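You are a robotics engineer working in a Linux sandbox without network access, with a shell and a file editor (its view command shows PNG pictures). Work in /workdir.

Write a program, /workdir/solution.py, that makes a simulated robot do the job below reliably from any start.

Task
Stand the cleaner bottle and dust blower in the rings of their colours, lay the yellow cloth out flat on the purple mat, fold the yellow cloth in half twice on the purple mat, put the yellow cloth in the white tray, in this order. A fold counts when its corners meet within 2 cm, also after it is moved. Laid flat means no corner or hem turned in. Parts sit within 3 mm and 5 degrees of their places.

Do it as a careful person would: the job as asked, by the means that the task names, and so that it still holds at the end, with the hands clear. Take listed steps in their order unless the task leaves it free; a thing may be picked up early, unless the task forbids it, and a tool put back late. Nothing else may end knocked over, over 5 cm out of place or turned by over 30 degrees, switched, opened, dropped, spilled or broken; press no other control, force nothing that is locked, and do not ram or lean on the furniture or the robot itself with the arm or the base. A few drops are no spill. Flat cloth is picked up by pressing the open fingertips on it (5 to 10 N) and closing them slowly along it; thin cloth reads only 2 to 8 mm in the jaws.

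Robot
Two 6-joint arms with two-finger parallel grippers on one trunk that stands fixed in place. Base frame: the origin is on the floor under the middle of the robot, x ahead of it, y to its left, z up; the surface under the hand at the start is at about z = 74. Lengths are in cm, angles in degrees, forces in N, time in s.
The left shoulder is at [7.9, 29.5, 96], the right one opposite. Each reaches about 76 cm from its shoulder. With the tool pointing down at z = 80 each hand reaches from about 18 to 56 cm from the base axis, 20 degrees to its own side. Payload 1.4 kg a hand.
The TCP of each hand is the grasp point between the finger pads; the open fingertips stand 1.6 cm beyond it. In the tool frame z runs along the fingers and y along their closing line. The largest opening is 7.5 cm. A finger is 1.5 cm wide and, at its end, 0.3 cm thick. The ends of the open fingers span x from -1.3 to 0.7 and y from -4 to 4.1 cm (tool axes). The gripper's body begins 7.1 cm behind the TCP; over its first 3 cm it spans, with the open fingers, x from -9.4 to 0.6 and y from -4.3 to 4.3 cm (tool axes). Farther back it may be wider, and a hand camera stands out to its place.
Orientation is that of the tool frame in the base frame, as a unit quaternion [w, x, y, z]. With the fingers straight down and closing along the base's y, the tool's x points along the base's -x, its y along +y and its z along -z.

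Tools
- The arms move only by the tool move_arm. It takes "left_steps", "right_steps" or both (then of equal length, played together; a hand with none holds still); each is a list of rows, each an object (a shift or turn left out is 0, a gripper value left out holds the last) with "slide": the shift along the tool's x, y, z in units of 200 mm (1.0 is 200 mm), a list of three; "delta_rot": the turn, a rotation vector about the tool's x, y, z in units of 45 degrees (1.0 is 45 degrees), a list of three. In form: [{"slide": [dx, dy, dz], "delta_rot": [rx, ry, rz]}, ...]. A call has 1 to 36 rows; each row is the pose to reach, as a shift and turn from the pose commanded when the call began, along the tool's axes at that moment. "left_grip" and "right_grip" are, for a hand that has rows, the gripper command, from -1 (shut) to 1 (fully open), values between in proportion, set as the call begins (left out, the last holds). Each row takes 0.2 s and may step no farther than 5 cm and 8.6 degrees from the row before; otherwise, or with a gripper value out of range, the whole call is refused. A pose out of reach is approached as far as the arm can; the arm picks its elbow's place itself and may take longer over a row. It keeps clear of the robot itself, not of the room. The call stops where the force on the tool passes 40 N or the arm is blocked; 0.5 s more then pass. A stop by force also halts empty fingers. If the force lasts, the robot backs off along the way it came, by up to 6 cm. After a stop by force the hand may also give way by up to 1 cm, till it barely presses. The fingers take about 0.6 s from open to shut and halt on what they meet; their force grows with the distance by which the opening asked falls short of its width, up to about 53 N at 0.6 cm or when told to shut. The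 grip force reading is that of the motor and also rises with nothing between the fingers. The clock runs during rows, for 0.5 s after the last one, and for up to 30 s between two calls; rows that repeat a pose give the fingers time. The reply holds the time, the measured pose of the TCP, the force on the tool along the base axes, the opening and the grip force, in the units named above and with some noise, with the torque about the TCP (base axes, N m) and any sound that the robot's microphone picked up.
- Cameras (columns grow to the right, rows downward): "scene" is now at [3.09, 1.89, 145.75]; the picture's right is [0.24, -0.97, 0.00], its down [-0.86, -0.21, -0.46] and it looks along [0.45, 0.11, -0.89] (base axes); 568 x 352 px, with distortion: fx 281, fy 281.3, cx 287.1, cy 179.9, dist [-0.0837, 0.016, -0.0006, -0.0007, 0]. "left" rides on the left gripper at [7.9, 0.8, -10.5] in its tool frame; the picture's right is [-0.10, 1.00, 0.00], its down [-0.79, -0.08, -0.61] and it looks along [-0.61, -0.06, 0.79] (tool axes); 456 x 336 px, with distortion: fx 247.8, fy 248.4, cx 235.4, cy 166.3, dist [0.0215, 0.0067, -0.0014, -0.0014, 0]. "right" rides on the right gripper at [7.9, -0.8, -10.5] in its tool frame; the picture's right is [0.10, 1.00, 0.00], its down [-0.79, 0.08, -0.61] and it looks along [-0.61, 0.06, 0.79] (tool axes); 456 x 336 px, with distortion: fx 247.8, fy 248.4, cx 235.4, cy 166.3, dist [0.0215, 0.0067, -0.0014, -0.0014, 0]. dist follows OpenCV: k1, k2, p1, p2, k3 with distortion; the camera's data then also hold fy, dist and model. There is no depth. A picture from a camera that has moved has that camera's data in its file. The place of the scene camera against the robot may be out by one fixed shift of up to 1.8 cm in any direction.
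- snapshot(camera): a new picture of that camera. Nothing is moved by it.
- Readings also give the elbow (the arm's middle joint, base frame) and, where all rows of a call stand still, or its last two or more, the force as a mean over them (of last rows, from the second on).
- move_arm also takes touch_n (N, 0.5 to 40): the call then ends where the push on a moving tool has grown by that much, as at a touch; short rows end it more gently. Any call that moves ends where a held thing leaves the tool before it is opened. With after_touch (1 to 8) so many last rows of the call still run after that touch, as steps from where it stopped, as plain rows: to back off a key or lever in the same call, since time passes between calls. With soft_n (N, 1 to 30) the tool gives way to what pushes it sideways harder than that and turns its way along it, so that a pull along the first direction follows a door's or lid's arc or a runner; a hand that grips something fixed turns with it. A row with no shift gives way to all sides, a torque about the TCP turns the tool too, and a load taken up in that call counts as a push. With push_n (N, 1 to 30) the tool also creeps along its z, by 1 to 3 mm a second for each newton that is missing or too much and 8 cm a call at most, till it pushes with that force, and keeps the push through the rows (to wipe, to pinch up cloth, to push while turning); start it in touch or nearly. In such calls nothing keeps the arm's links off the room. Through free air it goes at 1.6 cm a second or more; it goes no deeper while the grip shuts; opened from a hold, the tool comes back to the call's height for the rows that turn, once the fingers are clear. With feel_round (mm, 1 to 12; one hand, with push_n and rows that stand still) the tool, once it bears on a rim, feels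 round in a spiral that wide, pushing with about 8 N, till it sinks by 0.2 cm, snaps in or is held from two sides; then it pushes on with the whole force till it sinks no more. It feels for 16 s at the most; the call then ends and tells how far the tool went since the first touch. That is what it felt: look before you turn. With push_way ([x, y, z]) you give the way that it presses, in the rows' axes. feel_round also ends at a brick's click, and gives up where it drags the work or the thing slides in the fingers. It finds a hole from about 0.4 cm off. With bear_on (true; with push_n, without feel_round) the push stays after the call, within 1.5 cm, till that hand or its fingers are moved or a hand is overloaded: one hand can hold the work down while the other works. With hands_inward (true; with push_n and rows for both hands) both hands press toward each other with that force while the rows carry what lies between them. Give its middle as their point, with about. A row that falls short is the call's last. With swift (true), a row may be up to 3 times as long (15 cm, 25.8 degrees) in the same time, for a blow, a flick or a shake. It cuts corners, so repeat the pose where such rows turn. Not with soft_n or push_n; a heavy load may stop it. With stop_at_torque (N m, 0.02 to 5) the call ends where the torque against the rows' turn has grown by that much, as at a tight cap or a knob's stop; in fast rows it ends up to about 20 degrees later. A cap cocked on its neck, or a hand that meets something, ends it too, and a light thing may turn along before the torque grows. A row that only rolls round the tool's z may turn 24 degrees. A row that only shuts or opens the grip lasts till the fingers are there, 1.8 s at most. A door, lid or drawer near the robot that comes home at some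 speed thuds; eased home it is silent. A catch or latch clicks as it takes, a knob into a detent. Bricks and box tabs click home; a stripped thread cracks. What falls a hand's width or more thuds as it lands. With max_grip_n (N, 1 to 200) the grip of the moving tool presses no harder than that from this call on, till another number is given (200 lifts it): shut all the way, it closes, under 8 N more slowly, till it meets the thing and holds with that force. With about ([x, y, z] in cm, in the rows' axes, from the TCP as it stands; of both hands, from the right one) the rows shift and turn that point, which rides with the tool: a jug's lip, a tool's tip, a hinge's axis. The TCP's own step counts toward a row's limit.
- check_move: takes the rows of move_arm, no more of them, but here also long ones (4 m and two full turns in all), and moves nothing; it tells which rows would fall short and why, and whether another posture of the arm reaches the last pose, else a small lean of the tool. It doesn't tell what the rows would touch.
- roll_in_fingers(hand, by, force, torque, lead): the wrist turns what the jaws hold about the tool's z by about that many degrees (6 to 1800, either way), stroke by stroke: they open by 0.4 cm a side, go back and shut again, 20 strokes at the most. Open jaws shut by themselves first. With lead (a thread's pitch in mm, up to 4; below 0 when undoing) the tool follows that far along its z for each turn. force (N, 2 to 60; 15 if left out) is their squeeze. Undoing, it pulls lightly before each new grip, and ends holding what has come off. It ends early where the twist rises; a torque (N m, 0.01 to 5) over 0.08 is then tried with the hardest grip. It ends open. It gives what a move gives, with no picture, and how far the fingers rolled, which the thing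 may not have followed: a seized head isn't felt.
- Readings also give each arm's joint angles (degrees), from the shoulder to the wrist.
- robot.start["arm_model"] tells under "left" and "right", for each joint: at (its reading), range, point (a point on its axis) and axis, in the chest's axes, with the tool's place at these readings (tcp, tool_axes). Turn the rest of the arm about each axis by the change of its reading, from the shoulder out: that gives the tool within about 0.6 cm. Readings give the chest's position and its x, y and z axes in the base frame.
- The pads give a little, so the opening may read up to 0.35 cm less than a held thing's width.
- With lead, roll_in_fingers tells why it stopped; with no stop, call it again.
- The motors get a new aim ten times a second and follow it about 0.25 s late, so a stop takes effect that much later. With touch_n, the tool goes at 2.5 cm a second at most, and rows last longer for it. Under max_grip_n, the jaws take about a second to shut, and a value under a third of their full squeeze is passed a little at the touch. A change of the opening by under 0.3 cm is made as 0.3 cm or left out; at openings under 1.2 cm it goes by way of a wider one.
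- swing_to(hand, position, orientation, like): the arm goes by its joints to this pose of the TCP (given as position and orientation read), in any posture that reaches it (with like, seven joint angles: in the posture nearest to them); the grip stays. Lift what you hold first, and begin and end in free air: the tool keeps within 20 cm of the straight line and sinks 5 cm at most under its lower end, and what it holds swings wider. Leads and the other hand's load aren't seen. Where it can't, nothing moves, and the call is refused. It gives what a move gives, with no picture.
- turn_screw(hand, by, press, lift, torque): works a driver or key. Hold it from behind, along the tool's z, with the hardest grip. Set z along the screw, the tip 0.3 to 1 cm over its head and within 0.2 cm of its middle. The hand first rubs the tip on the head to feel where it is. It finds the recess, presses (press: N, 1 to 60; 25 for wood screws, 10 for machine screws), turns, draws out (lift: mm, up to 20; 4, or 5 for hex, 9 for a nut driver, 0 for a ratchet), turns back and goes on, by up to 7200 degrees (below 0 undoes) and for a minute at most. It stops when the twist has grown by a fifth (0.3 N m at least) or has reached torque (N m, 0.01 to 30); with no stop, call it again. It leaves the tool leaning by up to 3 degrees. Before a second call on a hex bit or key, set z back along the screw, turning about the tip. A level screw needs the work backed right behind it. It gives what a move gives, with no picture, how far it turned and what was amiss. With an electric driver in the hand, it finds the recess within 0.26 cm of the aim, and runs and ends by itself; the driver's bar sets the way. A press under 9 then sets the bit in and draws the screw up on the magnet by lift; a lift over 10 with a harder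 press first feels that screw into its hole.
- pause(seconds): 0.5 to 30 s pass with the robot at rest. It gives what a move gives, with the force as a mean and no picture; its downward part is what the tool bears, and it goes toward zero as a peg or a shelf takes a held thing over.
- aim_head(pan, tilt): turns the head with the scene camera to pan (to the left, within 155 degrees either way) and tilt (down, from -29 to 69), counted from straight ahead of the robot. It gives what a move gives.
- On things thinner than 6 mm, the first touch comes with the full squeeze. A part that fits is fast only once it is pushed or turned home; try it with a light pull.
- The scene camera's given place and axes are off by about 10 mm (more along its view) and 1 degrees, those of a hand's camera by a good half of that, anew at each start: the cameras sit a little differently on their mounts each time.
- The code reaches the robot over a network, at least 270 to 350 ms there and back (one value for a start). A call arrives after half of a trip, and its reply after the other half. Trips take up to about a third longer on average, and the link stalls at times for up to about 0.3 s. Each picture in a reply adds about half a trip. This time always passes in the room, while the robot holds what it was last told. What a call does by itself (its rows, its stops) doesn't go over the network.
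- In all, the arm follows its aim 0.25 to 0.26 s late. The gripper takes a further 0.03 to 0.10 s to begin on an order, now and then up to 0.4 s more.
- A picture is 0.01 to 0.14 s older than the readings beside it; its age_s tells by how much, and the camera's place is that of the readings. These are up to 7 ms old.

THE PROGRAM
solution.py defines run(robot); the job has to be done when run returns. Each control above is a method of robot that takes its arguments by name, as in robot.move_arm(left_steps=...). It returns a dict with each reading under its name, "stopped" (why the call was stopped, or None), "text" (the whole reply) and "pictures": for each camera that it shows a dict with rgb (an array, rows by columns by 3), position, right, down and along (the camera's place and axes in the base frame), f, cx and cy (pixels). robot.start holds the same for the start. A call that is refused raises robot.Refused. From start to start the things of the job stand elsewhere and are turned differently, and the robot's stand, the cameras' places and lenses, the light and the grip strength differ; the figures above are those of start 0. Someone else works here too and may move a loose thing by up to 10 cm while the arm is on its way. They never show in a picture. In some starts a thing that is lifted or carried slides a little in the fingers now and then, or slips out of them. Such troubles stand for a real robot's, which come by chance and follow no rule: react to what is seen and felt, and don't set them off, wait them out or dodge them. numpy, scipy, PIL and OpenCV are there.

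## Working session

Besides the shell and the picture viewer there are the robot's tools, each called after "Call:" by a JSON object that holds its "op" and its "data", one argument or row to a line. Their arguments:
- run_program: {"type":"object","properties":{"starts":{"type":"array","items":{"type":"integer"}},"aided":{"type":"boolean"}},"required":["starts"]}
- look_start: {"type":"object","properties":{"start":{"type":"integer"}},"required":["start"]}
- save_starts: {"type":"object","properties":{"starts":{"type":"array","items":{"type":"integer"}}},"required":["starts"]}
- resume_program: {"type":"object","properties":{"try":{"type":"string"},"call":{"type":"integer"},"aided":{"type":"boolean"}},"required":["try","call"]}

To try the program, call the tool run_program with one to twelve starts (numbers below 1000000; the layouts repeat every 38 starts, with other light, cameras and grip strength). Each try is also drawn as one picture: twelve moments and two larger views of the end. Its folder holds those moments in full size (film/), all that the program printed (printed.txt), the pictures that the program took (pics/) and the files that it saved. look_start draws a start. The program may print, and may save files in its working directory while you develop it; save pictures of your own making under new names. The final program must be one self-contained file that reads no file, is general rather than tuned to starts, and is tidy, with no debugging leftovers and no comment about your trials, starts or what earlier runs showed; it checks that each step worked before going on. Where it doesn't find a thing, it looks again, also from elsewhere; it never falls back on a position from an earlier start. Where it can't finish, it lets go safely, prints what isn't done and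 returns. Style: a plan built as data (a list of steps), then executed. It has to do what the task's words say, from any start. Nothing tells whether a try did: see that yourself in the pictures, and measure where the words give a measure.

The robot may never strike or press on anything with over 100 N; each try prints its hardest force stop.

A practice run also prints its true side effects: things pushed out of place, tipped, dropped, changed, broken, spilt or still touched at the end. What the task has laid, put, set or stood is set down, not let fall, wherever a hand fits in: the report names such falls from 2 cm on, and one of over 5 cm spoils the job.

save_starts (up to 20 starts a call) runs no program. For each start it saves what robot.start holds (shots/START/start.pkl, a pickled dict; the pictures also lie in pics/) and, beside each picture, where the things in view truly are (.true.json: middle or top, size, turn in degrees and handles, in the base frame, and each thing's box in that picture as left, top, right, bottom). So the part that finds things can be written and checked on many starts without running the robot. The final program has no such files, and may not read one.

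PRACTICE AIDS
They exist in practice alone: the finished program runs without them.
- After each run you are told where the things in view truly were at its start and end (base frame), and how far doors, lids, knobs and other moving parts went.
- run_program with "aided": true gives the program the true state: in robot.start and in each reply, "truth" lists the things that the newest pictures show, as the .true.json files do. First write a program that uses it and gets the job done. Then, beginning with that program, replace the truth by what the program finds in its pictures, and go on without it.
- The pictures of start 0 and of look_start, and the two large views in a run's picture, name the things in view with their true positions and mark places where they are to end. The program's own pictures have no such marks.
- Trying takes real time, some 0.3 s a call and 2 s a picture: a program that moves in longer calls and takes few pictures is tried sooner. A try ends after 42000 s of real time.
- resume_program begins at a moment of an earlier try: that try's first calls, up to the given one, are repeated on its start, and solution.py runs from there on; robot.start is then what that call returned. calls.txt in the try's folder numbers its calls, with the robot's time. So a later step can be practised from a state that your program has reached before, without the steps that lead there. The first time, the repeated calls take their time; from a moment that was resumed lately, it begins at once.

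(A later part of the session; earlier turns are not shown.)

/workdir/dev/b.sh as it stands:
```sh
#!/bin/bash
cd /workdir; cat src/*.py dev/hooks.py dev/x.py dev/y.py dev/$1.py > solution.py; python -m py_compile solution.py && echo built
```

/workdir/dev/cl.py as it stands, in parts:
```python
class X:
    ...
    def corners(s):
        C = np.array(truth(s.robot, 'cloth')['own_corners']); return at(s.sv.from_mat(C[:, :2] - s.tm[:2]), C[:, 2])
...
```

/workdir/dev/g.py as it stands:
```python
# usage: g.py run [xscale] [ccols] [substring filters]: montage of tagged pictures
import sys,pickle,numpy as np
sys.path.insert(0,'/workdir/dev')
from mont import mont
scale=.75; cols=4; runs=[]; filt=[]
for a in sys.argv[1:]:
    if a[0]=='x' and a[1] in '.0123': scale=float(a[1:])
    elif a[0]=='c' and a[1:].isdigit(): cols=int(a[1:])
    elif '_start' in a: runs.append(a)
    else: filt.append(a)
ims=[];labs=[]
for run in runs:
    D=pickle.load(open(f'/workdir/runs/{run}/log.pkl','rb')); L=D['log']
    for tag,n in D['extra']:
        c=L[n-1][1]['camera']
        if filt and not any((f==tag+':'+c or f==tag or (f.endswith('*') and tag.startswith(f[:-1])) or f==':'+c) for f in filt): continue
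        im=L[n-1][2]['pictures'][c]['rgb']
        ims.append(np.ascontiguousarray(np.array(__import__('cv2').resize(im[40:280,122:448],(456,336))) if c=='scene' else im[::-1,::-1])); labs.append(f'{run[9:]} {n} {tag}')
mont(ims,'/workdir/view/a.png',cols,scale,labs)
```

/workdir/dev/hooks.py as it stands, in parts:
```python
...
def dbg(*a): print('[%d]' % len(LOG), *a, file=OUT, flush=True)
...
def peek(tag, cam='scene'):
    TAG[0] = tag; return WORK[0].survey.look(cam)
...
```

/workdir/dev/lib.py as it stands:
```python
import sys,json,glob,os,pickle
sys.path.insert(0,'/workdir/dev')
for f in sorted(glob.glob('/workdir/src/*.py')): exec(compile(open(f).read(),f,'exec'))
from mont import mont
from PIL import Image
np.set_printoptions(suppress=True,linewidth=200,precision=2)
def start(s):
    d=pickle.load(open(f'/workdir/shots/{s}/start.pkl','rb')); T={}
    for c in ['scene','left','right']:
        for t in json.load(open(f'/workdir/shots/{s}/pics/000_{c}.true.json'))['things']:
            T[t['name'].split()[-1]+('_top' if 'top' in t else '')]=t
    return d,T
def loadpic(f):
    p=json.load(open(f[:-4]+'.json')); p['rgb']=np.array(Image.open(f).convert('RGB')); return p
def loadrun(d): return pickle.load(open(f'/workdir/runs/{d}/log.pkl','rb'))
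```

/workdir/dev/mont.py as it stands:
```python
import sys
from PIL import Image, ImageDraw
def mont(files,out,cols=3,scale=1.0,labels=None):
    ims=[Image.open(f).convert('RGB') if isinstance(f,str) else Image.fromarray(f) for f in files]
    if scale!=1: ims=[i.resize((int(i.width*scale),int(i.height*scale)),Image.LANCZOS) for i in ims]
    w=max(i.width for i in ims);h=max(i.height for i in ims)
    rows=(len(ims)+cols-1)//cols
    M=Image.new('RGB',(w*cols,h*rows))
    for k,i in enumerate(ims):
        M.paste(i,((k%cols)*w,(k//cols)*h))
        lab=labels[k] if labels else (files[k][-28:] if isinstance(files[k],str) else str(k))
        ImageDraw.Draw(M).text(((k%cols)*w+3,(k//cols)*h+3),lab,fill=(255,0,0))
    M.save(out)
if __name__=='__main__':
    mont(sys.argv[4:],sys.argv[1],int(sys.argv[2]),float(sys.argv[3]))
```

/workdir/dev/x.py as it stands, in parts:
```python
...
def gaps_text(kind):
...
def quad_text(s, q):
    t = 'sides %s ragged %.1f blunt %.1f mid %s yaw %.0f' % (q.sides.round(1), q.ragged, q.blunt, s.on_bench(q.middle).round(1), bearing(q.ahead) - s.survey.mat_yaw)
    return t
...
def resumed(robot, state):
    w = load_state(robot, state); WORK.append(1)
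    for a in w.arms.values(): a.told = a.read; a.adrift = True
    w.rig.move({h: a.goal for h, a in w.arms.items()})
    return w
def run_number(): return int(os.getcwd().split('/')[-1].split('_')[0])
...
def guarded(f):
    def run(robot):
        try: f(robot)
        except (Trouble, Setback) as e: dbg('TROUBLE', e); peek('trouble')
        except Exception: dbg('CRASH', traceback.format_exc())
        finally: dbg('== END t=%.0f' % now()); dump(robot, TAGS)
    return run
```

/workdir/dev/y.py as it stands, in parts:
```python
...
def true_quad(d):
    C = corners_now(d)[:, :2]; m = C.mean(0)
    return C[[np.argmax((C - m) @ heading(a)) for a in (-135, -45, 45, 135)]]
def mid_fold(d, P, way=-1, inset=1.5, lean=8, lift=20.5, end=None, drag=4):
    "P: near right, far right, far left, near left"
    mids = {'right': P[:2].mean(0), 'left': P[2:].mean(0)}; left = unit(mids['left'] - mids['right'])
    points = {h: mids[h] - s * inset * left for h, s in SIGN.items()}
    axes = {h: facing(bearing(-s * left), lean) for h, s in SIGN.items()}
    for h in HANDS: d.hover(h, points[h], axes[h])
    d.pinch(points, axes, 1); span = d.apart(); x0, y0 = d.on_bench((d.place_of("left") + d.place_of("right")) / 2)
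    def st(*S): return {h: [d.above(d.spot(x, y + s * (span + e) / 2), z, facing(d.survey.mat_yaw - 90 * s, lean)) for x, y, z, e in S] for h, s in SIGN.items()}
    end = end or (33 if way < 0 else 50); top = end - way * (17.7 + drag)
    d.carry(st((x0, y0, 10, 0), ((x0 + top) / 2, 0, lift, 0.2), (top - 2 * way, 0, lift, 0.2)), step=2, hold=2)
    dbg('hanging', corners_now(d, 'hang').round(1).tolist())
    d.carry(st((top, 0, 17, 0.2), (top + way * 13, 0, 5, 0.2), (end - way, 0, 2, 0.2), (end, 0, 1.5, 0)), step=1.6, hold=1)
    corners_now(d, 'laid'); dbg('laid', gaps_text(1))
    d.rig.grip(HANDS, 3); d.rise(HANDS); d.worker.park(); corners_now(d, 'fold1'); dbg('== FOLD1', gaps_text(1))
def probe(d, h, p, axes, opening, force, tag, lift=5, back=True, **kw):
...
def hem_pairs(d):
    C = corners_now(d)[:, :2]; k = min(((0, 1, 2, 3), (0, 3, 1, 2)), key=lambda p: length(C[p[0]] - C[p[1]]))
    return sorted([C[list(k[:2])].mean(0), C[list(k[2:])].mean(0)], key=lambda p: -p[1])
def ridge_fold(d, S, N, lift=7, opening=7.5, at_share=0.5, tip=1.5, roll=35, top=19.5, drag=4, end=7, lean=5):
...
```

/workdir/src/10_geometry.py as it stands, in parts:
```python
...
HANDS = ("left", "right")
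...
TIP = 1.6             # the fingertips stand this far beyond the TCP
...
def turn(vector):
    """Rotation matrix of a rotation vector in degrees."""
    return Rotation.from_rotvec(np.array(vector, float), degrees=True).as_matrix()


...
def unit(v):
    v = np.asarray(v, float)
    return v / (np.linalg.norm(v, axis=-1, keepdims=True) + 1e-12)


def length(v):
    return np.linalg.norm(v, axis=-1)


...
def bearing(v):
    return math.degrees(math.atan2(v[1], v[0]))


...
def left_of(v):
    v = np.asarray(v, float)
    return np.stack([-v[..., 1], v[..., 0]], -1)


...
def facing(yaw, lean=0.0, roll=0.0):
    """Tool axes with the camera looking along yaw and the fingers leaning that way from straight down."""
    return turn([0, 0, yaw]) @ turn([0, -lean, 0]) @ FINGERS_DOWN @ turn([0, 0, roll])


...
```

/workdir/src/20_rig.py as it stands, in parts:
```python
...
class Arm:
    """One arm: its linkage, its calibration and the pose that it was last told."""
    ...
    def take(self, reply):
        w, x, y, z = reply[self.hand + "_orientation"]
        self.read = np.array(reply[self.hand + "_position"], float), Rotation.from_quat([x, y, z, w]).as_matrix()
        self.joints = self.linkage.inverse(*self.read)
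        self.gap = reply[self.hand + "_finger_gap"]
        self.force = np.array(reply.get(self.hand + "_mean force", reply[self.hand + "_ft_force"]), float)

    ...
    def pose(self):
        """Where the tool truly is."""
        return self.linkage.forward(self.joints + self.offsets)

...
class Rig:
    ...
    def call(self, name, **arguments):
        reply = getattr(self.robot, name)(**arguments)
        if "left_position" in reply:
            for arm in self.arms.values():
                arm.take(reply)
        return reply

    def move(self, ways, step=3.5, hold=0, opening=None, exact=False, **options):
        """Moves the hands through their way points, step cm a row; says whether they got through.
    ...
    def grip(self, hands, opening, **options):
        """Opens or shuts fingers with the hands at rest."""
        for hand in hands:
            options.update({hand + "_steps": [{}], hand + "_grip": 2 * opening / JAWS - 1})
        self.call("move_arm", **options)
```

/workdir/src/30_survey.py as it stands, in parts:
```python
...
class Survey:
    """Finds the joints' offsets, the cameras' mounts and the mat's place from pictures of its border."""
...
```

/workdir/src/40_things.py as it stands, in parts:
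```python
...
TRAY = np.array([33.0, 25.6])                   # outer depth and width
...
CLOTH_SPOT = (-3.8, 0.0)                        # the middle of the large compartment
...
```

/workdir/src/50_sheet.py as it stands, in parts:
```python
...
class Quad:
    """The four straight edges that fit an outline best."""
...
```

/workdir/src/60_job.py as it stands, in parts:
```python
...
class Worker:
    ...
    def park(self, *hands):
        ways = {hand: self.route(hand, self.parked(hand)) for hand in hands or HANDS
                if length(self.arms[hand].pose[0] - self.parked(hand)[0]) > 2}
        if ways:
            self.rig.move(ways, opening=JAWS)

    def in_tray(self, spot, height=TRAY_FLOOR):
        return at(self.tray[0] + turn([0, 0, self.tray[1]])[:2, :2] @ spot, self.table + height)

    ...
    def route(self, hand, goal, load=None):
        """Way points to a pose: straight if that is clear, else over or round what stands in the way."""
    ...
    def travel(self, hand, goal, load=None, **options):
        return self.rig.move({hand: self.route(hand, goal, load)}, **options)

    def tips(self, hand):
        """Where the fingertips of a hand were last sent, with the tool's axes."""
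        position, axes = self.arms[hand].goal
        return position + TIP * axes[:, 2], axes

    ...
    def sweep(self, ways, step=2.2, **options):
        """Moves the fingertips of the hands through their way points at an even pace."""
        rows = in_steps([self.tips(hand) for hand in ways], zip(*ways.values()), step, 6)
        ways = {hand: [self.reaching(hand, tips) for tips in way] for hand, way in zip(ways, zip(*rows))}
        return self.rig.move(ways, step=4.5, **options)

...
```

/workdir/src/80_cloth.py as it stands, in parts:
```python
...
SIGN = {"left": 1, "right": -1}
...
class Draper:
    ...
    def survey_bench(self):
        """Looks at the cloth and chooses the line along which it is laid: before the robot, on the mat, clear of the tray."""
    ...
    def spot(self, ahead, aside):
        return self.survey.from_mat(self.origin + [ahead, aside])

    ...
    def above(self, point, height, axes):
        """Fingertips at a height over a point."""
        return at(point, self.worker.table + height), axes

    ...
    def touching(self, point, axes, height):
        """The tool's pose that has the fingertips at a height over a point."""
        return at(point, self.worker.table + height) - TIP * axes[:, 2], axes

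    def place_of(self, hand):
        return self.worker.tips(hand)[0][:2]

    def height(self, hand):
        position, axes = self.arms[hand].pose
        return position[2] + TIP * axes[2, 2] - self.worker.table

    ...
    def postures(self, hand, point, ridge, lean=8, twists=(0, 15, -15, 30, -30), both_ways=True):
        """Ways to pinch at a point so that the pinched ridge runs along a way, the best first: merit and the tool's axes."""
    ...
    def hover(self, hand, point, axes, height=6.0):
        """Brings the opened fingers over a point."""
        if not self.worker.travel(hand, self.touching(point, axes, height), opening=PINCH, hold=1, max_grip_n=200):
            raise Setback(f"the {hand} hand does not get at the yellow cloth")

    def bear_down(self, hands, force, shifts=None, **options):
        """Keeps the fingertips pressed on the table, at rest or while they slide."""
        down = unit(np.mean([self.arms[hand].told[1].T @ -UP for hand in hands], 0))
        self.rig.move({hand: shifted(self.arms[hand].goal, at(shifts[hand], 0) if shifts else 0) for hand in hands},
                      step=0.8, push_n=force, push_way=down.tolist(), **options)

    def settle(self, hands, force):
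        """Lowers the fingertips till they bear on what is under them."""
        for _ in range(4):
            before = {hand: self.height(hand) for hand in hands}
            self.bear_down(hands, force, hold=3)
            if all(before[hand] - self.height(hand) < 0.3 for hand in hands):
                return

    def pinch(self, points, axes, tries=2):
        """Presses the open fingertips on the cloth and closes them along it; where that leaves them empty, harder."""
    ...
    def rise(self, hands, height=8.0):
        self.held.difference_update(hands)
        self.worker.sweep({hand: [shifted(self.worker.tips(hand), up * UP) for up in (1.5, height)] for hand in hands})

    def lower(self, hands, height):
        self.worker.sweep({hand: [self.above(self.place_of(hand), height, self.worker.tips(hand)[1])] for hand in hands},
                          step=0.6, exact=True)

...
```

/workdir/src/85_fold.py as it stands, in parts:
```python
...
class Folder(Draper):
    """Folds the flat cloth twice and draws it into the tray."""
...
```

View /workdir/view/a.png

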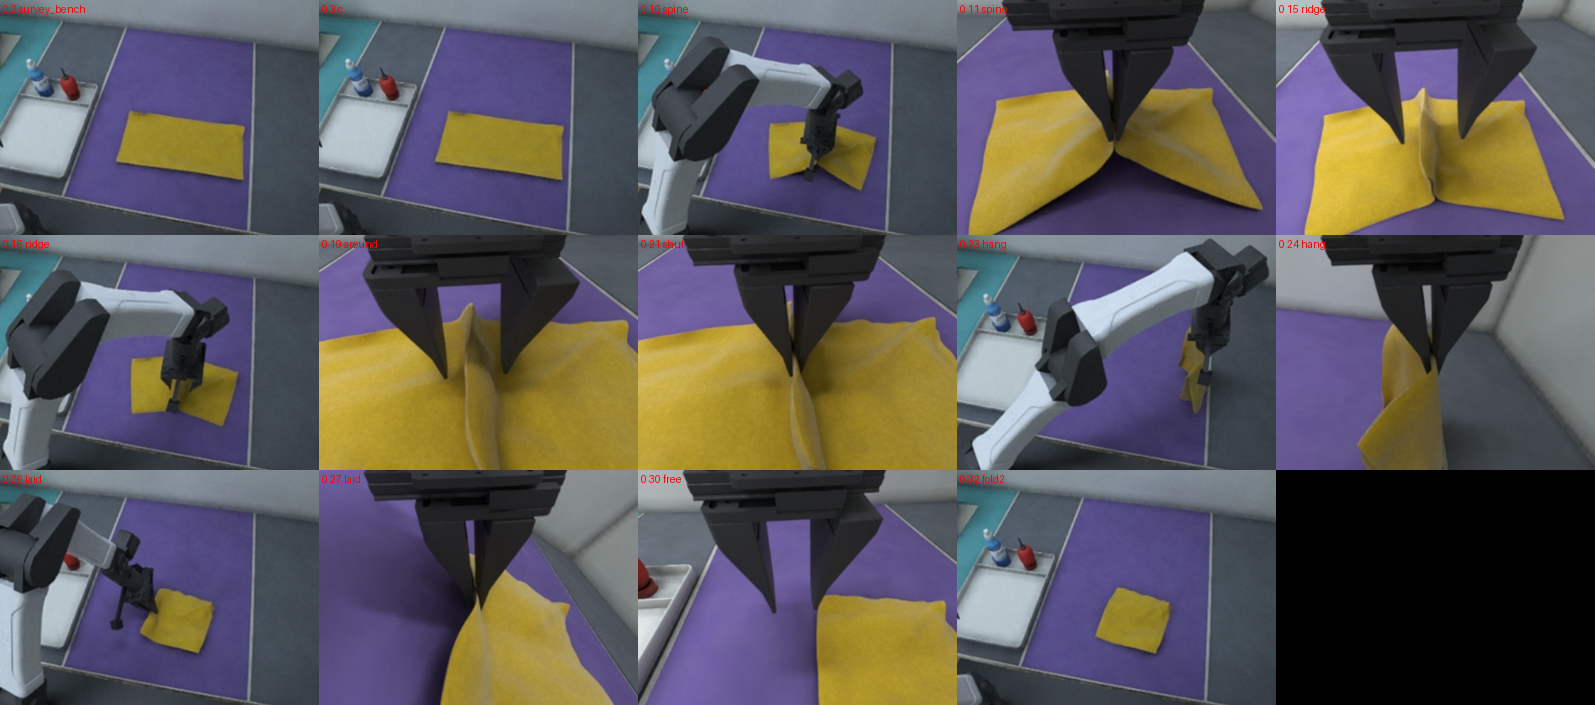

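```bash
cd /workdir && cat > dev/calls.py <<'E'
import sys,pickle
L=pickle.load(open(f'/workdir/runs/{sys.argv[1]}/log.pkl','rb'))['log']
a,b=int(sys.argv[2]),int(sys.argv[3])
for i,l in list(enumerate(L,1))[a-1:b]:
    r=l[2]; print(i,l[0],{k:(round(v,2) if isinstance(v,float) else v) for k,v in l[1].items() if k!='push_way'},r.get('t'),*[(h[0],r.get(h+'_position'),r.get(h+'_finger_gap'),r.get(h+'_finger_force')) for h in ('left','right') if h+'_steps' in l[1]])
E
python dev/calls.py 063_start0 5 13; python dev/g.py 063_start0 x1 c3
```

```text
5 move_arm {'max_grip_n': 200, 'right_steps': 14, 'right_grip': 0.07} 360.4 ('r', [30.22, -7.94, 82.06], 4.0, 0.1)
6 move_arm {'right_steps': 2} 361.7 ('r', [30.13, -7.72, 78.44], 4.0, 0.1)
7 move_arm {'right_steps': 3} 363.1 ('r', [30.17, -7.62, 76.79], 4.0, 0.0)
8 move_arm {'push_n': 6, 'right_steps': 4} 364.9 ('r', [30.09, -7.63, 76.15], 4.0, 0.0)
9 move_arm {'push_n': 6, 'right_steps': 4} 366.5 ('r', [30.08, -7.65, 76.06], 3.98, 0.0)
10 move_arm {'push_n': 6, 'right_steps': 8, 'right_grip': -1.0} 373.7 ('r', [29.99, -7.45, 76.05], 0.0, 2.1)
11 move_arm {'right_steps': 2} 375.0 ('r', [29.99, -7.54, 77.45], 0.0, 0.0)
12 move_arm {'right_steps': 1, 'right_grip': 0.33} 376.4 ('r', [30.0, -7.6, 77.64], 4.97, 0.1)
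13 snapshot {'camera': 'scene'} None
```

View /workdir/view/a.png

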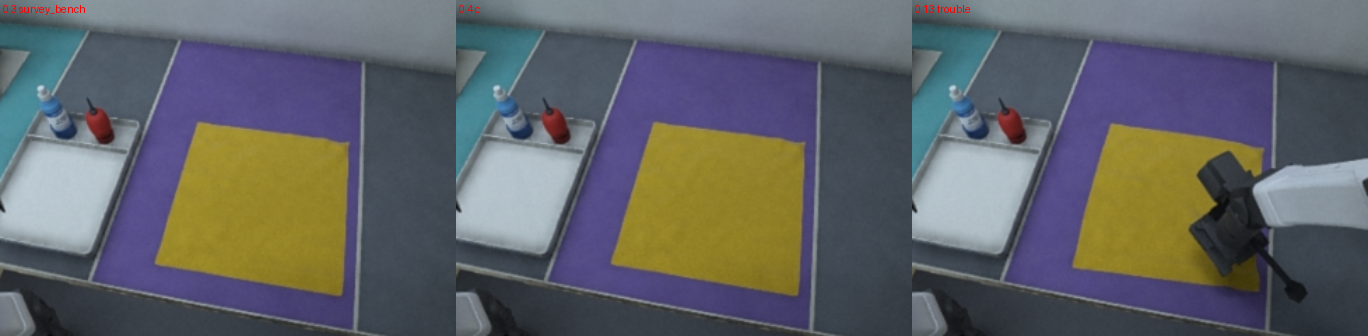

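```bash
cd /workdir && cat > dev/rolls.py <<'E'
exec(open('/workdir/dev/lib.py').read())
rows=[]
for run in sys.argv[1:]:
    run,_,st=run.partition(':')
    D=loadrun(run); S=pickle.load(open(f'/workdir/runs/{st or run}/stood.pkl','rb')); D['start'].update(S['start'])
    arms={h:Arm(h,D['start']) for h in HANDS}
    for h,a in arms.items(): a.offsets=S['state'][Survey.PARTS[h]][:6]
    L=D['log']
    for i,l in enumerate(L):
        if l[0]=='move_arm' and 'push_n' in l[1]:
            for h,a in arms.items():
                if l[1].get(h+'_grip')==-1 and h+'_position' in L[i-1][2]:
                    a.take(L[i-1][2]); p,ax=a.pose; g0=a.gap; r0=math.degrees(math.asin(ax[2,1])); z0=p[2]+TIP*ax[2,2]-74
                    a.take(l[2]); p2,ax2=a.pose
                    rows.append((run[4:],i+1,h[0],l[1]['push_n'],g0,r0,math.degrees(math.asin(ax2[2,1])),z0,(p2-p)@ax[:,1],a.gap,L[i+1][2].get(h+'_finger_gap',-1)))
R=np.array([r[3:] for r in rows]); print(len(R),'roll mean/sd',R[:,2].mean(),R[:,2].std(),'empty',(R[:,-1]<.08).mean())
for r in rows:
    if r[-1]<.08 or len(rows)<25: print('%s %d %s F%d open %.1f roll %.1f->%.1f z %.2f side %.2f gap %.2f %.2f'%r)
ok=R[R[:,-1]>=.08]; print('ok |roll| pct',np.percentile(np.abs(ok[:,2]),[25,50,75,95]),'gap pct',np.percentile(ok[:,-1],[5,25,50,75,95]))
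E
python dev/rolls.py 052_start{0,1,2,3,4,5,6,7,8,9,10,27}; python dev/rolls.py 063_start0:018_start0 0{56,57,59,60,61}_start0:052_start0
```

```text
357 roll mean/sd 0.012458499675727182 0.3839059734109668 empty 0.047619047619047616
start0 227 r F6 open 4.0 roll 0.3->0.2 z -0.03 side 0.06 gap 0.00 0.00
start1 229 l F6 open 4.0 roll -0.2->-0.3 z -0.06 side 0.07 gap 0.16 0.00
start1 236 l F10 open 5.0 roll -0.3->0.2 z -0.11 side 0.10 gap 0.15 0.07
start1 273 r F6 open 4.0 roll -0.2->1.5 z 0.02 side 0.74 gap 0.09 0.07
start3 146 r F6 open 3.9 roll -0.4->-1.1 z -0.05 side -0.30 gap 0.10 0.03
start3 351 l F6 open 3.9 roll -0.3->-2.0 z 0.14 side -0.64 gap 0.00 0.00
start6 279 l F6 open 4.0 roll -0.4->-0.2 z -0.26 side 0.08 gap 0.00 0.00
start6 279 r F6 open 4.0 roll 0.5->0.6 z 0.08 side 0.00 gap 0.00 0.00
start6 325 r F6 open 3.9 roll 0.0->-1.1 z -0.09 side -0.36 gap 0.10 0.06
start6 351 l F6 open 4.0 roll -0.4->-0.6 z -0.24 side -0.02 gap 0.19 0.00
start6 375 r F6 open 4.0 roll -0.3->-0.0 z -0.10 side 0.08 gap 0.26 0.00
start7 409 l F6 open 4.0 roll 0.0->0.1 z -0.29 side 0.06 gap 0.00 0.00
start9 135 r F6 open 4.0 roll -0.3->-0.1 z 0.17 side -0.00 gap 0.09 0.02
start9 160 l F6 open 4.0 roll 0.5->-0.0 z -0.09 side -0.26 gap 0.09 0.02
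start10 149 r F6 open 4.0 roll 0.3->-1.0 z -0.04 side -0.58 gap 0.00 0.00
start10 243 l F6 open 4.0 roll 0.5->0.2 z -0.41 side -0.15 gap 0.05 0.00
start10 268 r F6 open 4.0 roll -0.5->0.5 z -0.14 side 0.42 gap 0.00 0.00
ok |roll| pct [0.12 0.22 0.37 0.69] gap pct [0.17 0.21 0.24 0.29 0.36]
14 roll mean/sd 0.0455744076763044 0.24579711358522022 empty 0.07142857142857142
start0 10 r F6 open 4.0 roll -0.2->0.4 z 0.02 side 0.20 gap 0.00 0.00
start0 10 l F6 open 4.0 roll 0.2->-0.1 z 0.06 side -0.04 gap 0.28 0.26
start0 10 r F6 open 4.0 roll 0.5->0.5 z -0.19 side -0.12 gap 0.25 0.25
start0 10 l F6 open 4.0 roll -0.1->0.1 z 0.04 side 0.02 gap 0.28 0.26
start0 10 r F6 open 4.0 roll 0.3->0.4 z -0.21 side 0.04 gap 0.26 0.25
start0 8 l F6 open 7.5 roll -0.1->-0.1 z 0.15 side 0.03 gap 0.73 0.34
start0 20 r F15 open 7.5 roll -0.2->-0.3 z -0.26 side -0.02 gap 0.35 0.35
start0 32 l F25 open 4.0 roll -0.1->-0.1 z -0.05 side 0.07 gap 0.22 0.22
start0 8 l F6 open 4.0 roll 0.2->-0.4 z 0.25 side -0.37 gap 0.26 0.26
start0 20 l F6 open 4.0 roll -0.1->0.3 z 0.04 side 0.02 gap 0.22 0.19
start0 20 r F6 open 4.0 roll 0.5->0.9 z -0.20 side 0.21 gap 0.28 0.26
start0 35 l F8 open 7.5 roll -0.4->0.0 z 0.21 side 0.26 gap 0.28 0.28
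start0 8 l F8 open 7.5 roll 0.1->-0.2 z 0.20 side -0.15 gap 0.34 0.32
start0 28 l F6 open 7.5 roll 0.1->-0.2 z 0.24 side -0.18 gap 0.38 0.31
ok |roll| pct [0.09 0.15 0.28 0.47] gap pct [0.21 0.25 0.26 0.31 0.34]
```

```bash
cd /workdir && cat > dev/e38.py <<'E'
PINCH = 5.5
def go(robot):
    w = resumed(robot, '018_start0/stood'); d = Folder(w); d.survey_bench(); P = true_quad(d)
    def test(h, k, place, secs, tag):
        P[:] = true_quad(d); p, ridge = place()
        axes = d.postures(h, p, ridge, twists=(0,))[0][1]
        d.hover(h, p, axes); d.pinch({h: p}, {h: axes}, 2)
        if secs: w.rig.call('pause', seconds=secs)
        d.lower([h], 0.2); d.bear_down([h], 5, hold=5, opening=PINCH + .5); d.rise([h], 6); peek(tag, h); w.park(); peek(tag)
    dg = lambda k: unit(P[(k + 2) % 4] - P[k]); u = lambda: unit(P[0] - P[1])
    test('right', 0, lambda: (P[0] + 6.5 * dg(0), dg(0)), 20, 'along6.5')
    test('left', 3, lambda: (P[3] + 6.5 * dg(3), left_of(dg(3))), 20, 'across6.5')
    test('right', 1, lambda: (P[1] + 5.5 * u() - 3.2 * left_of(u()), u()), 20, 'hem5.5')
    test('left', 2, lambda: (P[2] + 3.4 * dg(2), dg(2)), 0, 'short3.4')
    mid_fold(d, true_quad(d), way=-1)
    for h, s in SIGN.items():
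        w.travel(h, d.touching(d.spot(44, s * 25), facing(-s * 65, 35), 3), opening=7.5); peek('end', h); w.park()
run = guarded(go)
E
dev/b.sh e38
```

```text
built
```

Call:
{"op": "resume_program", "data": {
  "try": "025_start0",
  "call": 169,
  "aided": true
}}

```text
start 0: the program ran to its end; ended at 593 s after 86 calls; force stops 0; side effects: none; picture: runs/064_start0/film.png
truly, at the start (base frame, cm): blue screen cleaner bottle middle [42.9, 16.1, 81.2], turned -69.0 degrees; red dust blower middle [60.9, 7.5, 80.4], turned 2.0 degrees; yellow cloth middle [43.9, -23.8, 75.8], its own corners [[37.6, -19.3, 74.1], [36.0, -30.8, 74.1], [51.3, -24.1, 74.1], [43.5, -15.6, 74.5]], 25% lying open; purple mat top [54.6, 8.6, 74.0], turned -90.0 degrees; white tray top [36.8, 46.9, 74.4], turned -90.0 degrees; white tray middle [40.6, 46.9, 75.8], turned -90.0 degrees
truly, at the end (base frame, cm): blue screen cleaner bottle middle [53.0, 51.9, 81.6], turned -22.0 degrees; red dust blower middle [53.1, 42.1, 80.8], turned 39.0 degrees; yellow cloth middle [41.7, 4.4, 74.4], its own corners [[45.0, 23.7, 74.8], [51.4, 20.8, 74.2], [48.7, -14.6, 74.6], [51.5, -10.9, 74.1]], 51% lying open; purple mat top [54.6, 8.6, 74.0], turned -90.0 degrees; white tray top [36.8, 46.9, 74.4], turned -90.0 degrees; white tray middle [40.6, 46.9, 75.8], turned -90.0 degrees
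```

```bash
cd /workdir && grep -v "<c>" runs/064_start0/dbg.txt | cut -c1-170 ; python dev/g.py 064_start0 x.8 c4 :left :right fold1 short3.4
```

```text
[3]   <survey_bench> t=356 open 0.99 top 0.7 (24.7 22.1 0.1) (60.1 21.5 0.2) (60.1 -13.7 0.4) (24.4 -13.5 0.6) sides [35.4 35.2 35.7 35.6]
[12]    pinched right [ 29.1 -13. ] yaw 44 lean 8 gap 0.20
[19]   <along6.5> t=402 open 0.92 top 2.4 (23.9 19.7 0.1) (59.3 20.7 0.2) (57.5 -14.8 0.3) (24.7 -12.2 0.6) sides [35.4 35.5 32.9 31.9]
[27]    pinched left [28.3 11. ] yaw 44 lean 8 gap 0.18
[34]   <across6.5> t=453 open 0.93 top 2.6 (22.8 20.6 0.4) (57.5 21.1 0.2) (57.4 -14.1 0.3) (24.6 -12.3 0.8) sides [34.7 35.2 32.8 33. ]
[42]    pinched right [ 52.2 -14.5] yaw -3 lean 8 gap 0.22
[49]   <hem5.5> t=503 open 0.88 top 2.7 (23.9 20.9 0.2) (58.5 18.5 0.2) (56.3 -14.8 1.5) (24.5 -12.4 0.8) sides [34.7 33.4 31.9 33.3]
[57]    pinched left [55.8 12.4] yaw 42 lean 16 gap 0.26
[63]   <short3.4> t=533 open 0.88 top 2.9 (25.7 22.3 0.1) (58.4 18.5 0.7) (57.8 -13.9 1.0) (24.3 -12.4 0.8) sides [32.9 32.4 33.5 34.7]
[72]    pinched left [41.8 15. ] yaw -92 lean 8 gap 0.28 right [ 41.2 -15.6] yaw 88 lean 8 gap 0.23
[74]   <hang> t=559 open 0.15 top 22.1 (54.5 22.3 8.1) (58.5 19.5 3.0) (57.7 -15.1 6.9) (54.8 -11.5 2.9) sides [ 7.1 34.8  6.1 34.2]
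[74] hanging [[54.5, 22.3, 8.1], [58.5, 19.5, 3.0], [57.7, -15.1, 6.9], [54.8, -11.5, 2.9]]
[76]   <laid> t=565 open 0.49 top 3.2 (44.1 23.5 0.9) (50.4 20.7 0.1) (47.4 -14.8 0.6) (50.2 -11.1 0.1) sides [ 7.  35.6  4.7 35.2]
[76] laid max 7.03  L 7.03 (-6.4 2.9 0.8) R 4.67 (-2.8 -3.7 0.5)
[80]   <fold1> t=574 open 0.51 top 2.7 (44.1 23.5 0.8) (50.4 20.6 0.2) (47.4 -14.8 0.6) (50.2 -11.1 0.1) sides [ 7.1 35.5  4.7 35.2]
[80] == FOLD1 max 7.05  L 7.05 (-6.4 3.0 0.6) R 4.67 (-2.8 -3.7 0.5)
[86] == END t=592
```

View /workdir/view/a.png

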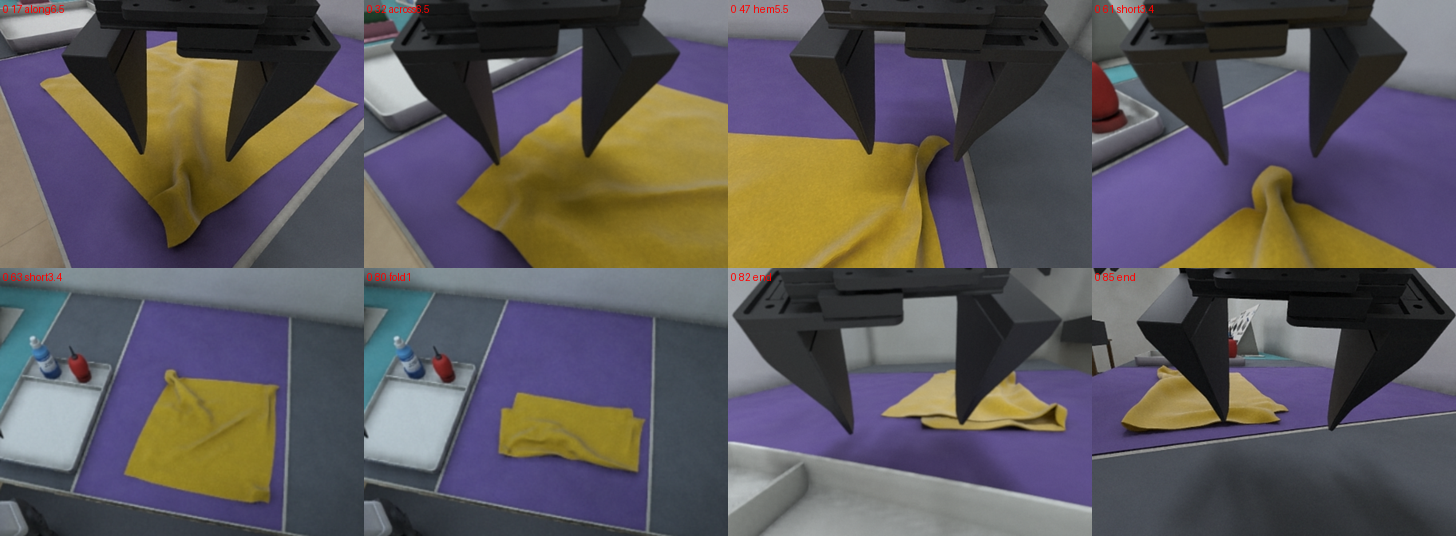

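```bash
cd /workdir && cat > dev/e39.py <<'E'
def go(robot):
    w = resumed(robot, '018_start0/stood'); d = Folder(w); d.survey_bench(); P = true_quad(d)
    ends = {'left': (3, 2), 'right': (0, 1)}; force = {'left': 6, 'right': 12} if run_number() % 2 else {'left': 12, 'right': 6}
    def ax(h, roll): return turn([0, roll, 0]) @ facing(-90 * SIGN[h], 8)     # roll>0: far finger lower
    def place(h, off):
        a, b = P[list(ends[h])]; return (a + b) / 2 + off * unit(b - a) - SIGN[h] * 1.5 * left_of(unit(b - a))
    for h in HANDS: w.travel(h, d.touching(place(h, 0), ax(h, 0), 3), opening=7.5, hold=1, max_grip_n=200)
    for roll in (-4, -2, 0, 2, 4):
        d.rig.move({h: d.touching(place(h, 0), ax(h, roll), 1.0) for h in HANDS}, step=1, exact=True, hold=1); d.settle(HANDS, 5); d.bear_down(HANDS, 5, hold=5)
        dbg('V', roll, *['%s roll %.2f h %.3f F %.1f' % (h, -math.degrees(math.asin(d.arms[h].pose[1][2, 1])) * SIGN[h], d.height(h), d.arms[h].force[2]) for h in HANDS])
        d.rise(HANDS, 1.6)
    for off, roll in ((0, 0), (-7, 2), (7, -2), (-13, -1), (13, 1)):
        P[:] = true_quad(d); Q = P.copy()
        for h in HANDS:
            w.travel(h, d.touching(place(h, off * length(P[ends[h][0]] - P[ends[h][1]]) / 35.4), ax(h, roll), 5), opening=4.5, hold=1, max_grip_n=200)
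            d.rig.move({h: d.touching(d.place_of(h), ax(h, roll), 0.8)}, step=1.2, exact=True); d.settle([h], force[h])
            Q = true_quad(d); d.bear_down([h], force[h], hold=7, opening=0); R = true_quad(d)
            dbg('>>', h, 'F', force[h], 'off', off, 'roll', roll, 'near %.1f far %.1f' % tuple((R - Q)[list(ends[h]), 0]), 'gap', d.arms[h].gap)
            w.sweep({h: [d.above(d.place_of(h), 0.8, ax(h, roll))]}, step=1); d.rig.grip([h], 2); d.rise([h], 6)
run = guarded(go)
E
dev/b.sh e39
```

```text
built
```

Call:
{"op": "resume_program", "data": {
  "try": "025_start0",
  "call": 169,
  "aided": true
}}

```text
start 0: the program ran to its end; ended at 584 s after 141 calls; force stops 0; side effects: none; picture: runs/065_start0/film.png
truly, at the start (base frame, cm): blue screen cleaner bottle middle [42.9, 16.1, 81.2], turned -69.0 degrees; red dust blower middle [60.9, 7.5, 80.4], turned 2.0 degrees; yellow cloth middle [43.9, -23.8, 75.8], its own corners [[37.6, -19.3, 74.1], [36.0, -30.8, 74.1], [51.3, -24.1, 74.1], [43.5, -15.6, 74.5]], 25% lying open; purple mat top [54.6, 8.6, 74.0], turned -90.0 degrees; white tray top [36.8, 46.9, 74.4], turned -90.0 degrees; white tray middle [40.6, 46.9, 75.8], turned -90.0 degrees
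truly, at the end (base frame, cm): blue screen cleaner bottle middle [53.0, 51.9, 81.6], turned -22.0 degrees; yellow cloth middle [43.5, 4.4, 74.3], its own corners [[27.8, 22.3, 74.1], [59.3, 21.2, 74.1], [58.1, -13.9, 74.6], [28.2, -12.8, 74.5]], 90% lying open; purple mat top [54.6, 8.6, 74.0], turned -90.0 degrees; white tray middle [40.6, 46.9, 75.8], turned -90.0 degrees
```

```bash
cd /workdir && grep -v "<c>" runs/065_start0/dbg.txt | cut -c1-170
```

```text
[3]   <survey_bench> t=356 open 0.99 top 0.7 (24.7 22.1 0.1) (60.1 21.5 0.2) (60.1 -13.7 0.4) (24.4 -13.5 0.6) sides [35.4 35.2 35.7 35.6]
[11] V -4 left roll -3.58 h 0.390 F 7.2 right roll -3.46 h 0.060 F 6.8
[17] V -2 left roll -2.17 h 0.287 F 7.2 right roll -2.13 h 0.003 F 7.4
[23] V 0 left roll 0.07 h 0.111 F 6.8 right roll 0.17 h -0.154 F 7.1
[29] V 2 left roll 1.87 h 0.143 F 6.9 right roll 2.13 h -0.090 F 6.8
[35] V 4 left roll 4.05 h 0.330 F 6.6 right roll 3.62 h 0.030 F 6.9
[44] >> left F 6 off 0 roll 0 near 1.8 far -1.7 gap 0.22
[54] >> right F 12 off 0 roll 0 near 1.7 far -2.0 gap 0.24
[65] >> left F 6 off -7 roll 2 near 1.7 far 0.0 gap 0.22
[75] >> right F 12 off -7 roll 2 near 2.1 far 0.0 gap 0.22
[86] >> left F 6 off 7 roll -2 near -0.2 far -0.7 gap 0.56
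[96] >> right F 12 off 7 roll -2 near 0.0 far -1.5 gap 0.22
[107] >> left F 6 off -13 roll -1 near 2.0 far 0.0 gap 0.17
[117] >> right F 12 off -13 roll -1 near 0.8 far 0.0 gap 0.1
[118]    STOPPED stopped in row 1 (right hand): the held thing left the tool; the commanded pose is now the measured one
[128] >> left F 6 off 13 roll 1 near 0.0 far -2.1 gap 0.22
[138] >> right F 12 off 13 roll 1 near 0.0 far -2.0 gap 0.42
[141] == END t=584
```

```bash
cd /workdir && python - <<'E'
s=open('dev/y.py').read()
s=s.replace("def mid_fold(d, P, way=-1, inset=1.5, lean=8, lift=20.5, end=None, drag=4):","def mid_fold(d, P, way=-1, inset=1.5, lean=8, lift=20.5, end=None, drag=4, opening=4.5, force=10):")
s=s.replace("""    for h in HANDS: d.hover(h, points[h], axes[h])
    d.pinch(points, axes, 1); span""","""    d.rig.move({h: d.worker.route(h, d.touching(points[h], axes[h], 5)) for h in HANDS}, opening=opening, hold=1, max_grip_n=200)
    d.rig.move({h: d.touching(points[h], axes[h], 0.8) for h in HANDS}, step=1.2, exact=True); d.settle(HANDS, force)
    d.bear_down(HANDS, force, hold=7, opening=0); d.held.update(HANDS); Q = true_quad(d)
    dbg('pinch', *['%s gap %.2f far-near %.2f' % (h, d.arms[h].gap, length(Q[b] - d.arms[h].pose[0][:2]) - length(Q[a] - d.arms[h].pose[0][:2])) for h, a, b in (('left', 3, 2), ('right', 0, 1))])
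    span""")
s+='''
def to_tray(d, place, axes, up=8, end=8.4):
    w = d.worker; base = facing(w.tray[1], 0).T; rel = facing(d.survey.mat_yaw, 0).T @ axes
    way = [(w.in_tray((CLOTH_SPOT[0], aside), height), facing(w.tray[1], 0) @ rel) for aside, height in ((-20, up - 2), (-15, up), (-3, up), (3, 5), (end - .8, 2.6), (end, 1.6))]
    ahead = [tips for tips in way if (tips[0][:2] - place)[1] > 3]
    w.sweep({'left': [d.above(place + [0, 1], 2, axes)] + ahead}, step=1.5, hold=1); peek('in'); dbg('in', gaps_text(2), d.arms['left'].gap)
def tray_across(d, opening=4.5):
    w = d.worker; q = Quad(d.survey_bench(), 0); p = q.corners[2:].mean(0) - 1.5 * q.left; axes = facing(bearing(-q.left), 8)
    probe(d, 'left', p, axes, opening, 8, 'edge', lift=2, back=False); dbg('pinched', gaps_text(2)); peek('edge', 'left')
    to_tray(d, p, axes, end=7)
    d.lower(['left'], 1.0); d.bear_down(['left'], 4, hold=3); d.bear_down(['left'], 4, hold=5, opening=opening + .5); d.rise(['left'], 8); peek('tray', 'left'); w.park(); peek('tray'); dbg('== TRAY', gaps_text(2))
'''
open('dev/y.py','w').write(s)
E
cat > dev/e40.py <<'E'
def go(robot):
    w = resumed(robot, '018_start0/stood'); d = Folder(w); q = Quad(d.survey_bench(), 0); dbg('quad off', (q.corners - true_quad(d)).round(2).tolist())
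    mid_fold(d, q.corners, way=-1)
    q = Quad(d.survey_bench(), 0); dbg(quad_text(d, q), 'N off', q.corners[1:3].mean(0) - np.mean(hem_pairs(d), 0))
    ridge_fold(d, q.corners[[0, 3]].mean(0), q.corners[1:3].mean(0))
    tray_across(d)
run = guarded(go)
E
dev/b.sh e40
```

```text
built
```

Call:
{"op": "resume_program", "data": {
  "try": "025_start0",
  "call": 169,
  "aided": true
}}

```text
start 0: the program ran to its end; ended at 488 s after 67 calls; force stops 0; side effects: none; picture: runs/066_start0/film.png
truly, at the start (base frame, cm): blue screen cleaner bottle middle [42.9, 16.1, 81.2], turned -69.0 degrees; red dust blower middle [60.9, 7.5, 80.4], turned 2.0 degrees; yellow cloth middle [43.9, -23.8, 75.8], its own corners [[37.6, -19.3, 74.1], [36.0, -30.8, 74.1], [51.3, -24.1, 74.1], [43.5, -15.6, 74.5]], 25% lying open; purple mat top [54.6, 8.6, 74.0], turned -90.0 degrees; white tray top [36.8, 46.9, 74.4], turned -90.0 degrees; white tray middle [40.6, 46.9, 75.8], turned -90.0 degrees
truly, at the end (base frame, cm): blue screen cleaner bottle middle [53.0, 51.9, 81.6], turned -22.0 degrees; red dust blower middle [53.1, 42.1, 80.8], turned 39.0 degrees; yellow cloth middle [36.4, 35.6, 76.1], its own corners [[39.3, 21.7, 74.1], [40.0, 33.6, 75.4], [43.6, 29.7, 77.2], [41.4, 24.5, 74.1]], 25% lying open; purple mat top [54.6, 8.6, 74.0], turned -90.0 degrees; white tray top [36.8, 46.9, 74.4], turned -90.0 degrees; white tray middle [40.6, 46.9, 75.8], turned -90.0 degrees
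```

```bash
cd /workdir && grep -v "  <" runs/066_start0/dbg.txt | cut -c1-170; python dev/g.py 066_start0 x.7 c5 fold1 around hang:left free fold2 edge in tray
```

```text
[4] quad off [[0.15, -0.38], [0.26, 0.17], [-0.15, 0.25], [-0.13, -0.02]]
[10] pinch left gap 0.22 far-near 0.52 right gap 0.58 far-near -0.24
[12] hanging [[56.5, 22.4, 5.4], [58.5, 21.0, 4.3], [57.9, -14.1, 4.1], [56.6, -13.2, 4.0]]
[14] laid max 2.15  L 2.15 (-1.9 1.0 0.1) R 1.15 (0.6 -0.9 0.4)
[18] == FOLD1 max 2.20  L 2.20 (-1.9 1.1 0.1) R 1.15 (0.6 -0.9 0.4)
[20] sides [17.4 36.5 17.  36. ] ragged 0.9 blunt 1.2 mid [41.1  0.4] yaw 2 N off [0.95 0.17]
[27] >> spine opening 7.5 force 8 h 0.22 gap 0.35 0.26
[37] ridge gap 0.28
[41] hang max 7.71 (-1.0 3.6 6.9) (-0.4 -2.7 3.8) (0.8 -1.3 2.9) (0.6 0.4 0.1)
[43] laid max 8.38 (-0.5 -3.6 0.9) (1.3 0.1 0.9) (-2.4 4.5 0.1) (1.6 -1.0 0.1)
[49] == FOLD2 max 8.54 (1.4 0.1 0.9) (-0.6 -3.7 0.7) (-2.4 4.6 0.1) (1.6 -1.0 0.1)
[57] >> edge opening 4.5 force 8 h 0.26 gap 0.28 0.26
[57] pinched max 8.61 (-0.8 -4.0 0.7) (1.9 1.0 0.4) (-2.5 4.4 0.1) (1.4 -1.4 0.1)
[58]    margin left -4.0 at [35.78 53.95 75.6 ]
[59]    REACH left hand  row 27 (row 27: joint 6 at its end (1 is at the shoulder); short by 0.7 cm and 1.0 degrees)
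[60] in max 13.03 (2.4 2.2 2.6) (-1.2 7.0 0.9) (-1.8 -6.0 0.2) (0.6 -3.2 0.1) 0.25
[60]    margin left -0.6 at [36.06 43.13 75.  ]
[63]    margin left -0.2 at [38.13 43.84 77.54]
[67] == TRAY max 11.99 (2.5 2.3 3.2) (-1.0 6.2 1.4) (-1.8 -5.7 0.1) (0.3 -2.9 0.1)
[67] == END t=488
```

View /workdir/view/a.png

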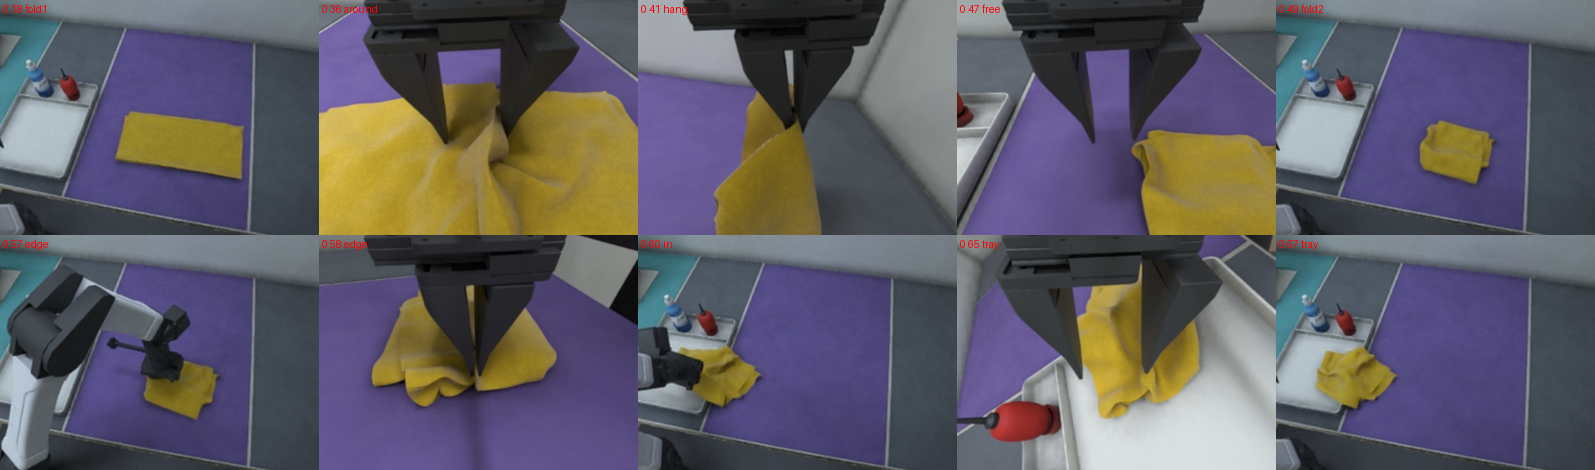

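```bash
cd /workdir; grep "  <" runs/066_start0/dbg.txt | cut -c1-170; python dev/g.py 066_start0 x.8 c4 spine ridge around shut hang
```

```text
[3]   <survey_bench> t=356 open 0.99 top 0.7 (24.7 22.1 0.1) (60.1 21.5 0.2) (60.1 -13.7 0.4) (24.4 -13.5 0.6) sides [35.4 35.2 35.7 35.6]
[4]   <c> t=356 open 0.99 top 0.7 (24.7 22.1 0.1) (60.1 21.5 0.2) (60.1 -13.7 0.4) (24.4 -13.5 0.6) sides [35.4 35.2 35.7 35.6]
[10]   <c> t=374 open 0.89 top 1.5 (27.8 22.7 0.1) (57.7 21.7 0.2) (58.2 -13.9 0.3) (26.0 -13.0 0.6) sides [30.  35.6 32.2 35.7]
[12]   <hang> t=379 open 0.10 top 21.7 (56.5 22.4 5.4) (58.5 21.0 4.3) (57.9 -14.1 4.1) (56.6 -13.2 4.0) sides [ 2.8 35.1  1.6 35.6]
[14]   <laid> t=385 open 0.49 top 2.8 (47.5 22.8 0.3) (49.3 21.8 0.2) (49.6 -13.8 0.5) (49.0 -12.9 0.1) sides [ 2.1 35.6  1.2 35.8]
[18]   <fold1> t=394 open 0.51 top 2.0 (47.5 22.8 0.3) (49.3 21.7 0.2) (49.6 -13.8 0.5) (49.0 -12.9 0.1) sides [ 2.2 35.5  1.2 35.8]
[19]   <survey_bench> t=394 open 0.51 top 2.0 (47.5 22.8 0.3) (49.3 21.7 0.2) (49.6 -13.8 0.5) (49.0 -12.9 0.1) sides [ 2.2 35.5  1.2 35.8]
[20]   <c> t=394 open 0.51 top 2.0 (47.5 22.8 0.3) (49.3 21.7 0.2) (49.6 -13.8 0.5) (49.0 -12.9 0.1) sides [ 2.2 35.5  1.2 35.8]
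[27]   <spine> t=412 open 0.41 top 9.0 (44.2 21.4 0.4) (45.3 19.3 0.4) (45.6 -10.4 0.6) (45.7 -11.4 0.1) sides [ 2.4 29.7  1.1 32.9]
[33]   <ridge> t=418 open 0.42 top 5.9 (44.2 21.4 0.4) (45.3 19.4 0.3) (45.7 -10.4 0.7) (45.7 -11.4 0.1) sides [ 2.3 29.8  1.2 32.9]
[40]   <hang> t=430 open 0.09 top 22.0 (46.2 -8.7 0.1) (44.7 -5.5 6.9) (45.2 -11.8 3.8) (46.4 -10.3 2.9) sides [7.7 7.  2.1 3.2]
[43]   <laid> t=436 open 0.25 top 3.8 (43.5 -7.4 0.9) (41.6 0.8 0.1) (45.4 -3.6 0.9) (45.7 -4.7 0.1) sides [8.4 5.8 1.4 3.5]
[49]   <fold2> t=444 open 0.26 top 3.4 (43.4 -7.6 0.7) (41.6 0.8 0.1) (45.4 -3.7 0.9) (45.7 -4.8 0.1) sides [8.5 5.9 1.4 3.6]
[50]   <survey_bench> t=444 open 0.26 top 3.4 (43.4 -7.6 0.7) (41.6 0.8 0.1) (45.4 -3.7 0.9) (45.7 -4.8 0.1) sides [8.5 5.9 1.4 3.6]
[57]   <edge> t=465 open 0.25 top 3.7 (43.4 -7.6 0.7) (41.7 0.9 0.1) (46.2 -2.5 0.4) (45.7 -4.9 0.1) sides [8.6 5.6 2.5 3.5]
[60]   <in> t=472 open 0.24 top 9.1 (38.7 20.9 0.2) (39.4 33.9 0.9) (43.0 29.0 2.6) (41.2 23.7 0.1) sides [13.   6.3  6.2  3.7]
[67]   <tray> t=488 open 0.25 top 5.5 (38.3 21.6 0.1) (39.2 33.5 1.4) (42.7 29.5 3.2) (40.5 24.4 0.1) sides [12.   5.6  6.4  3.5]
```

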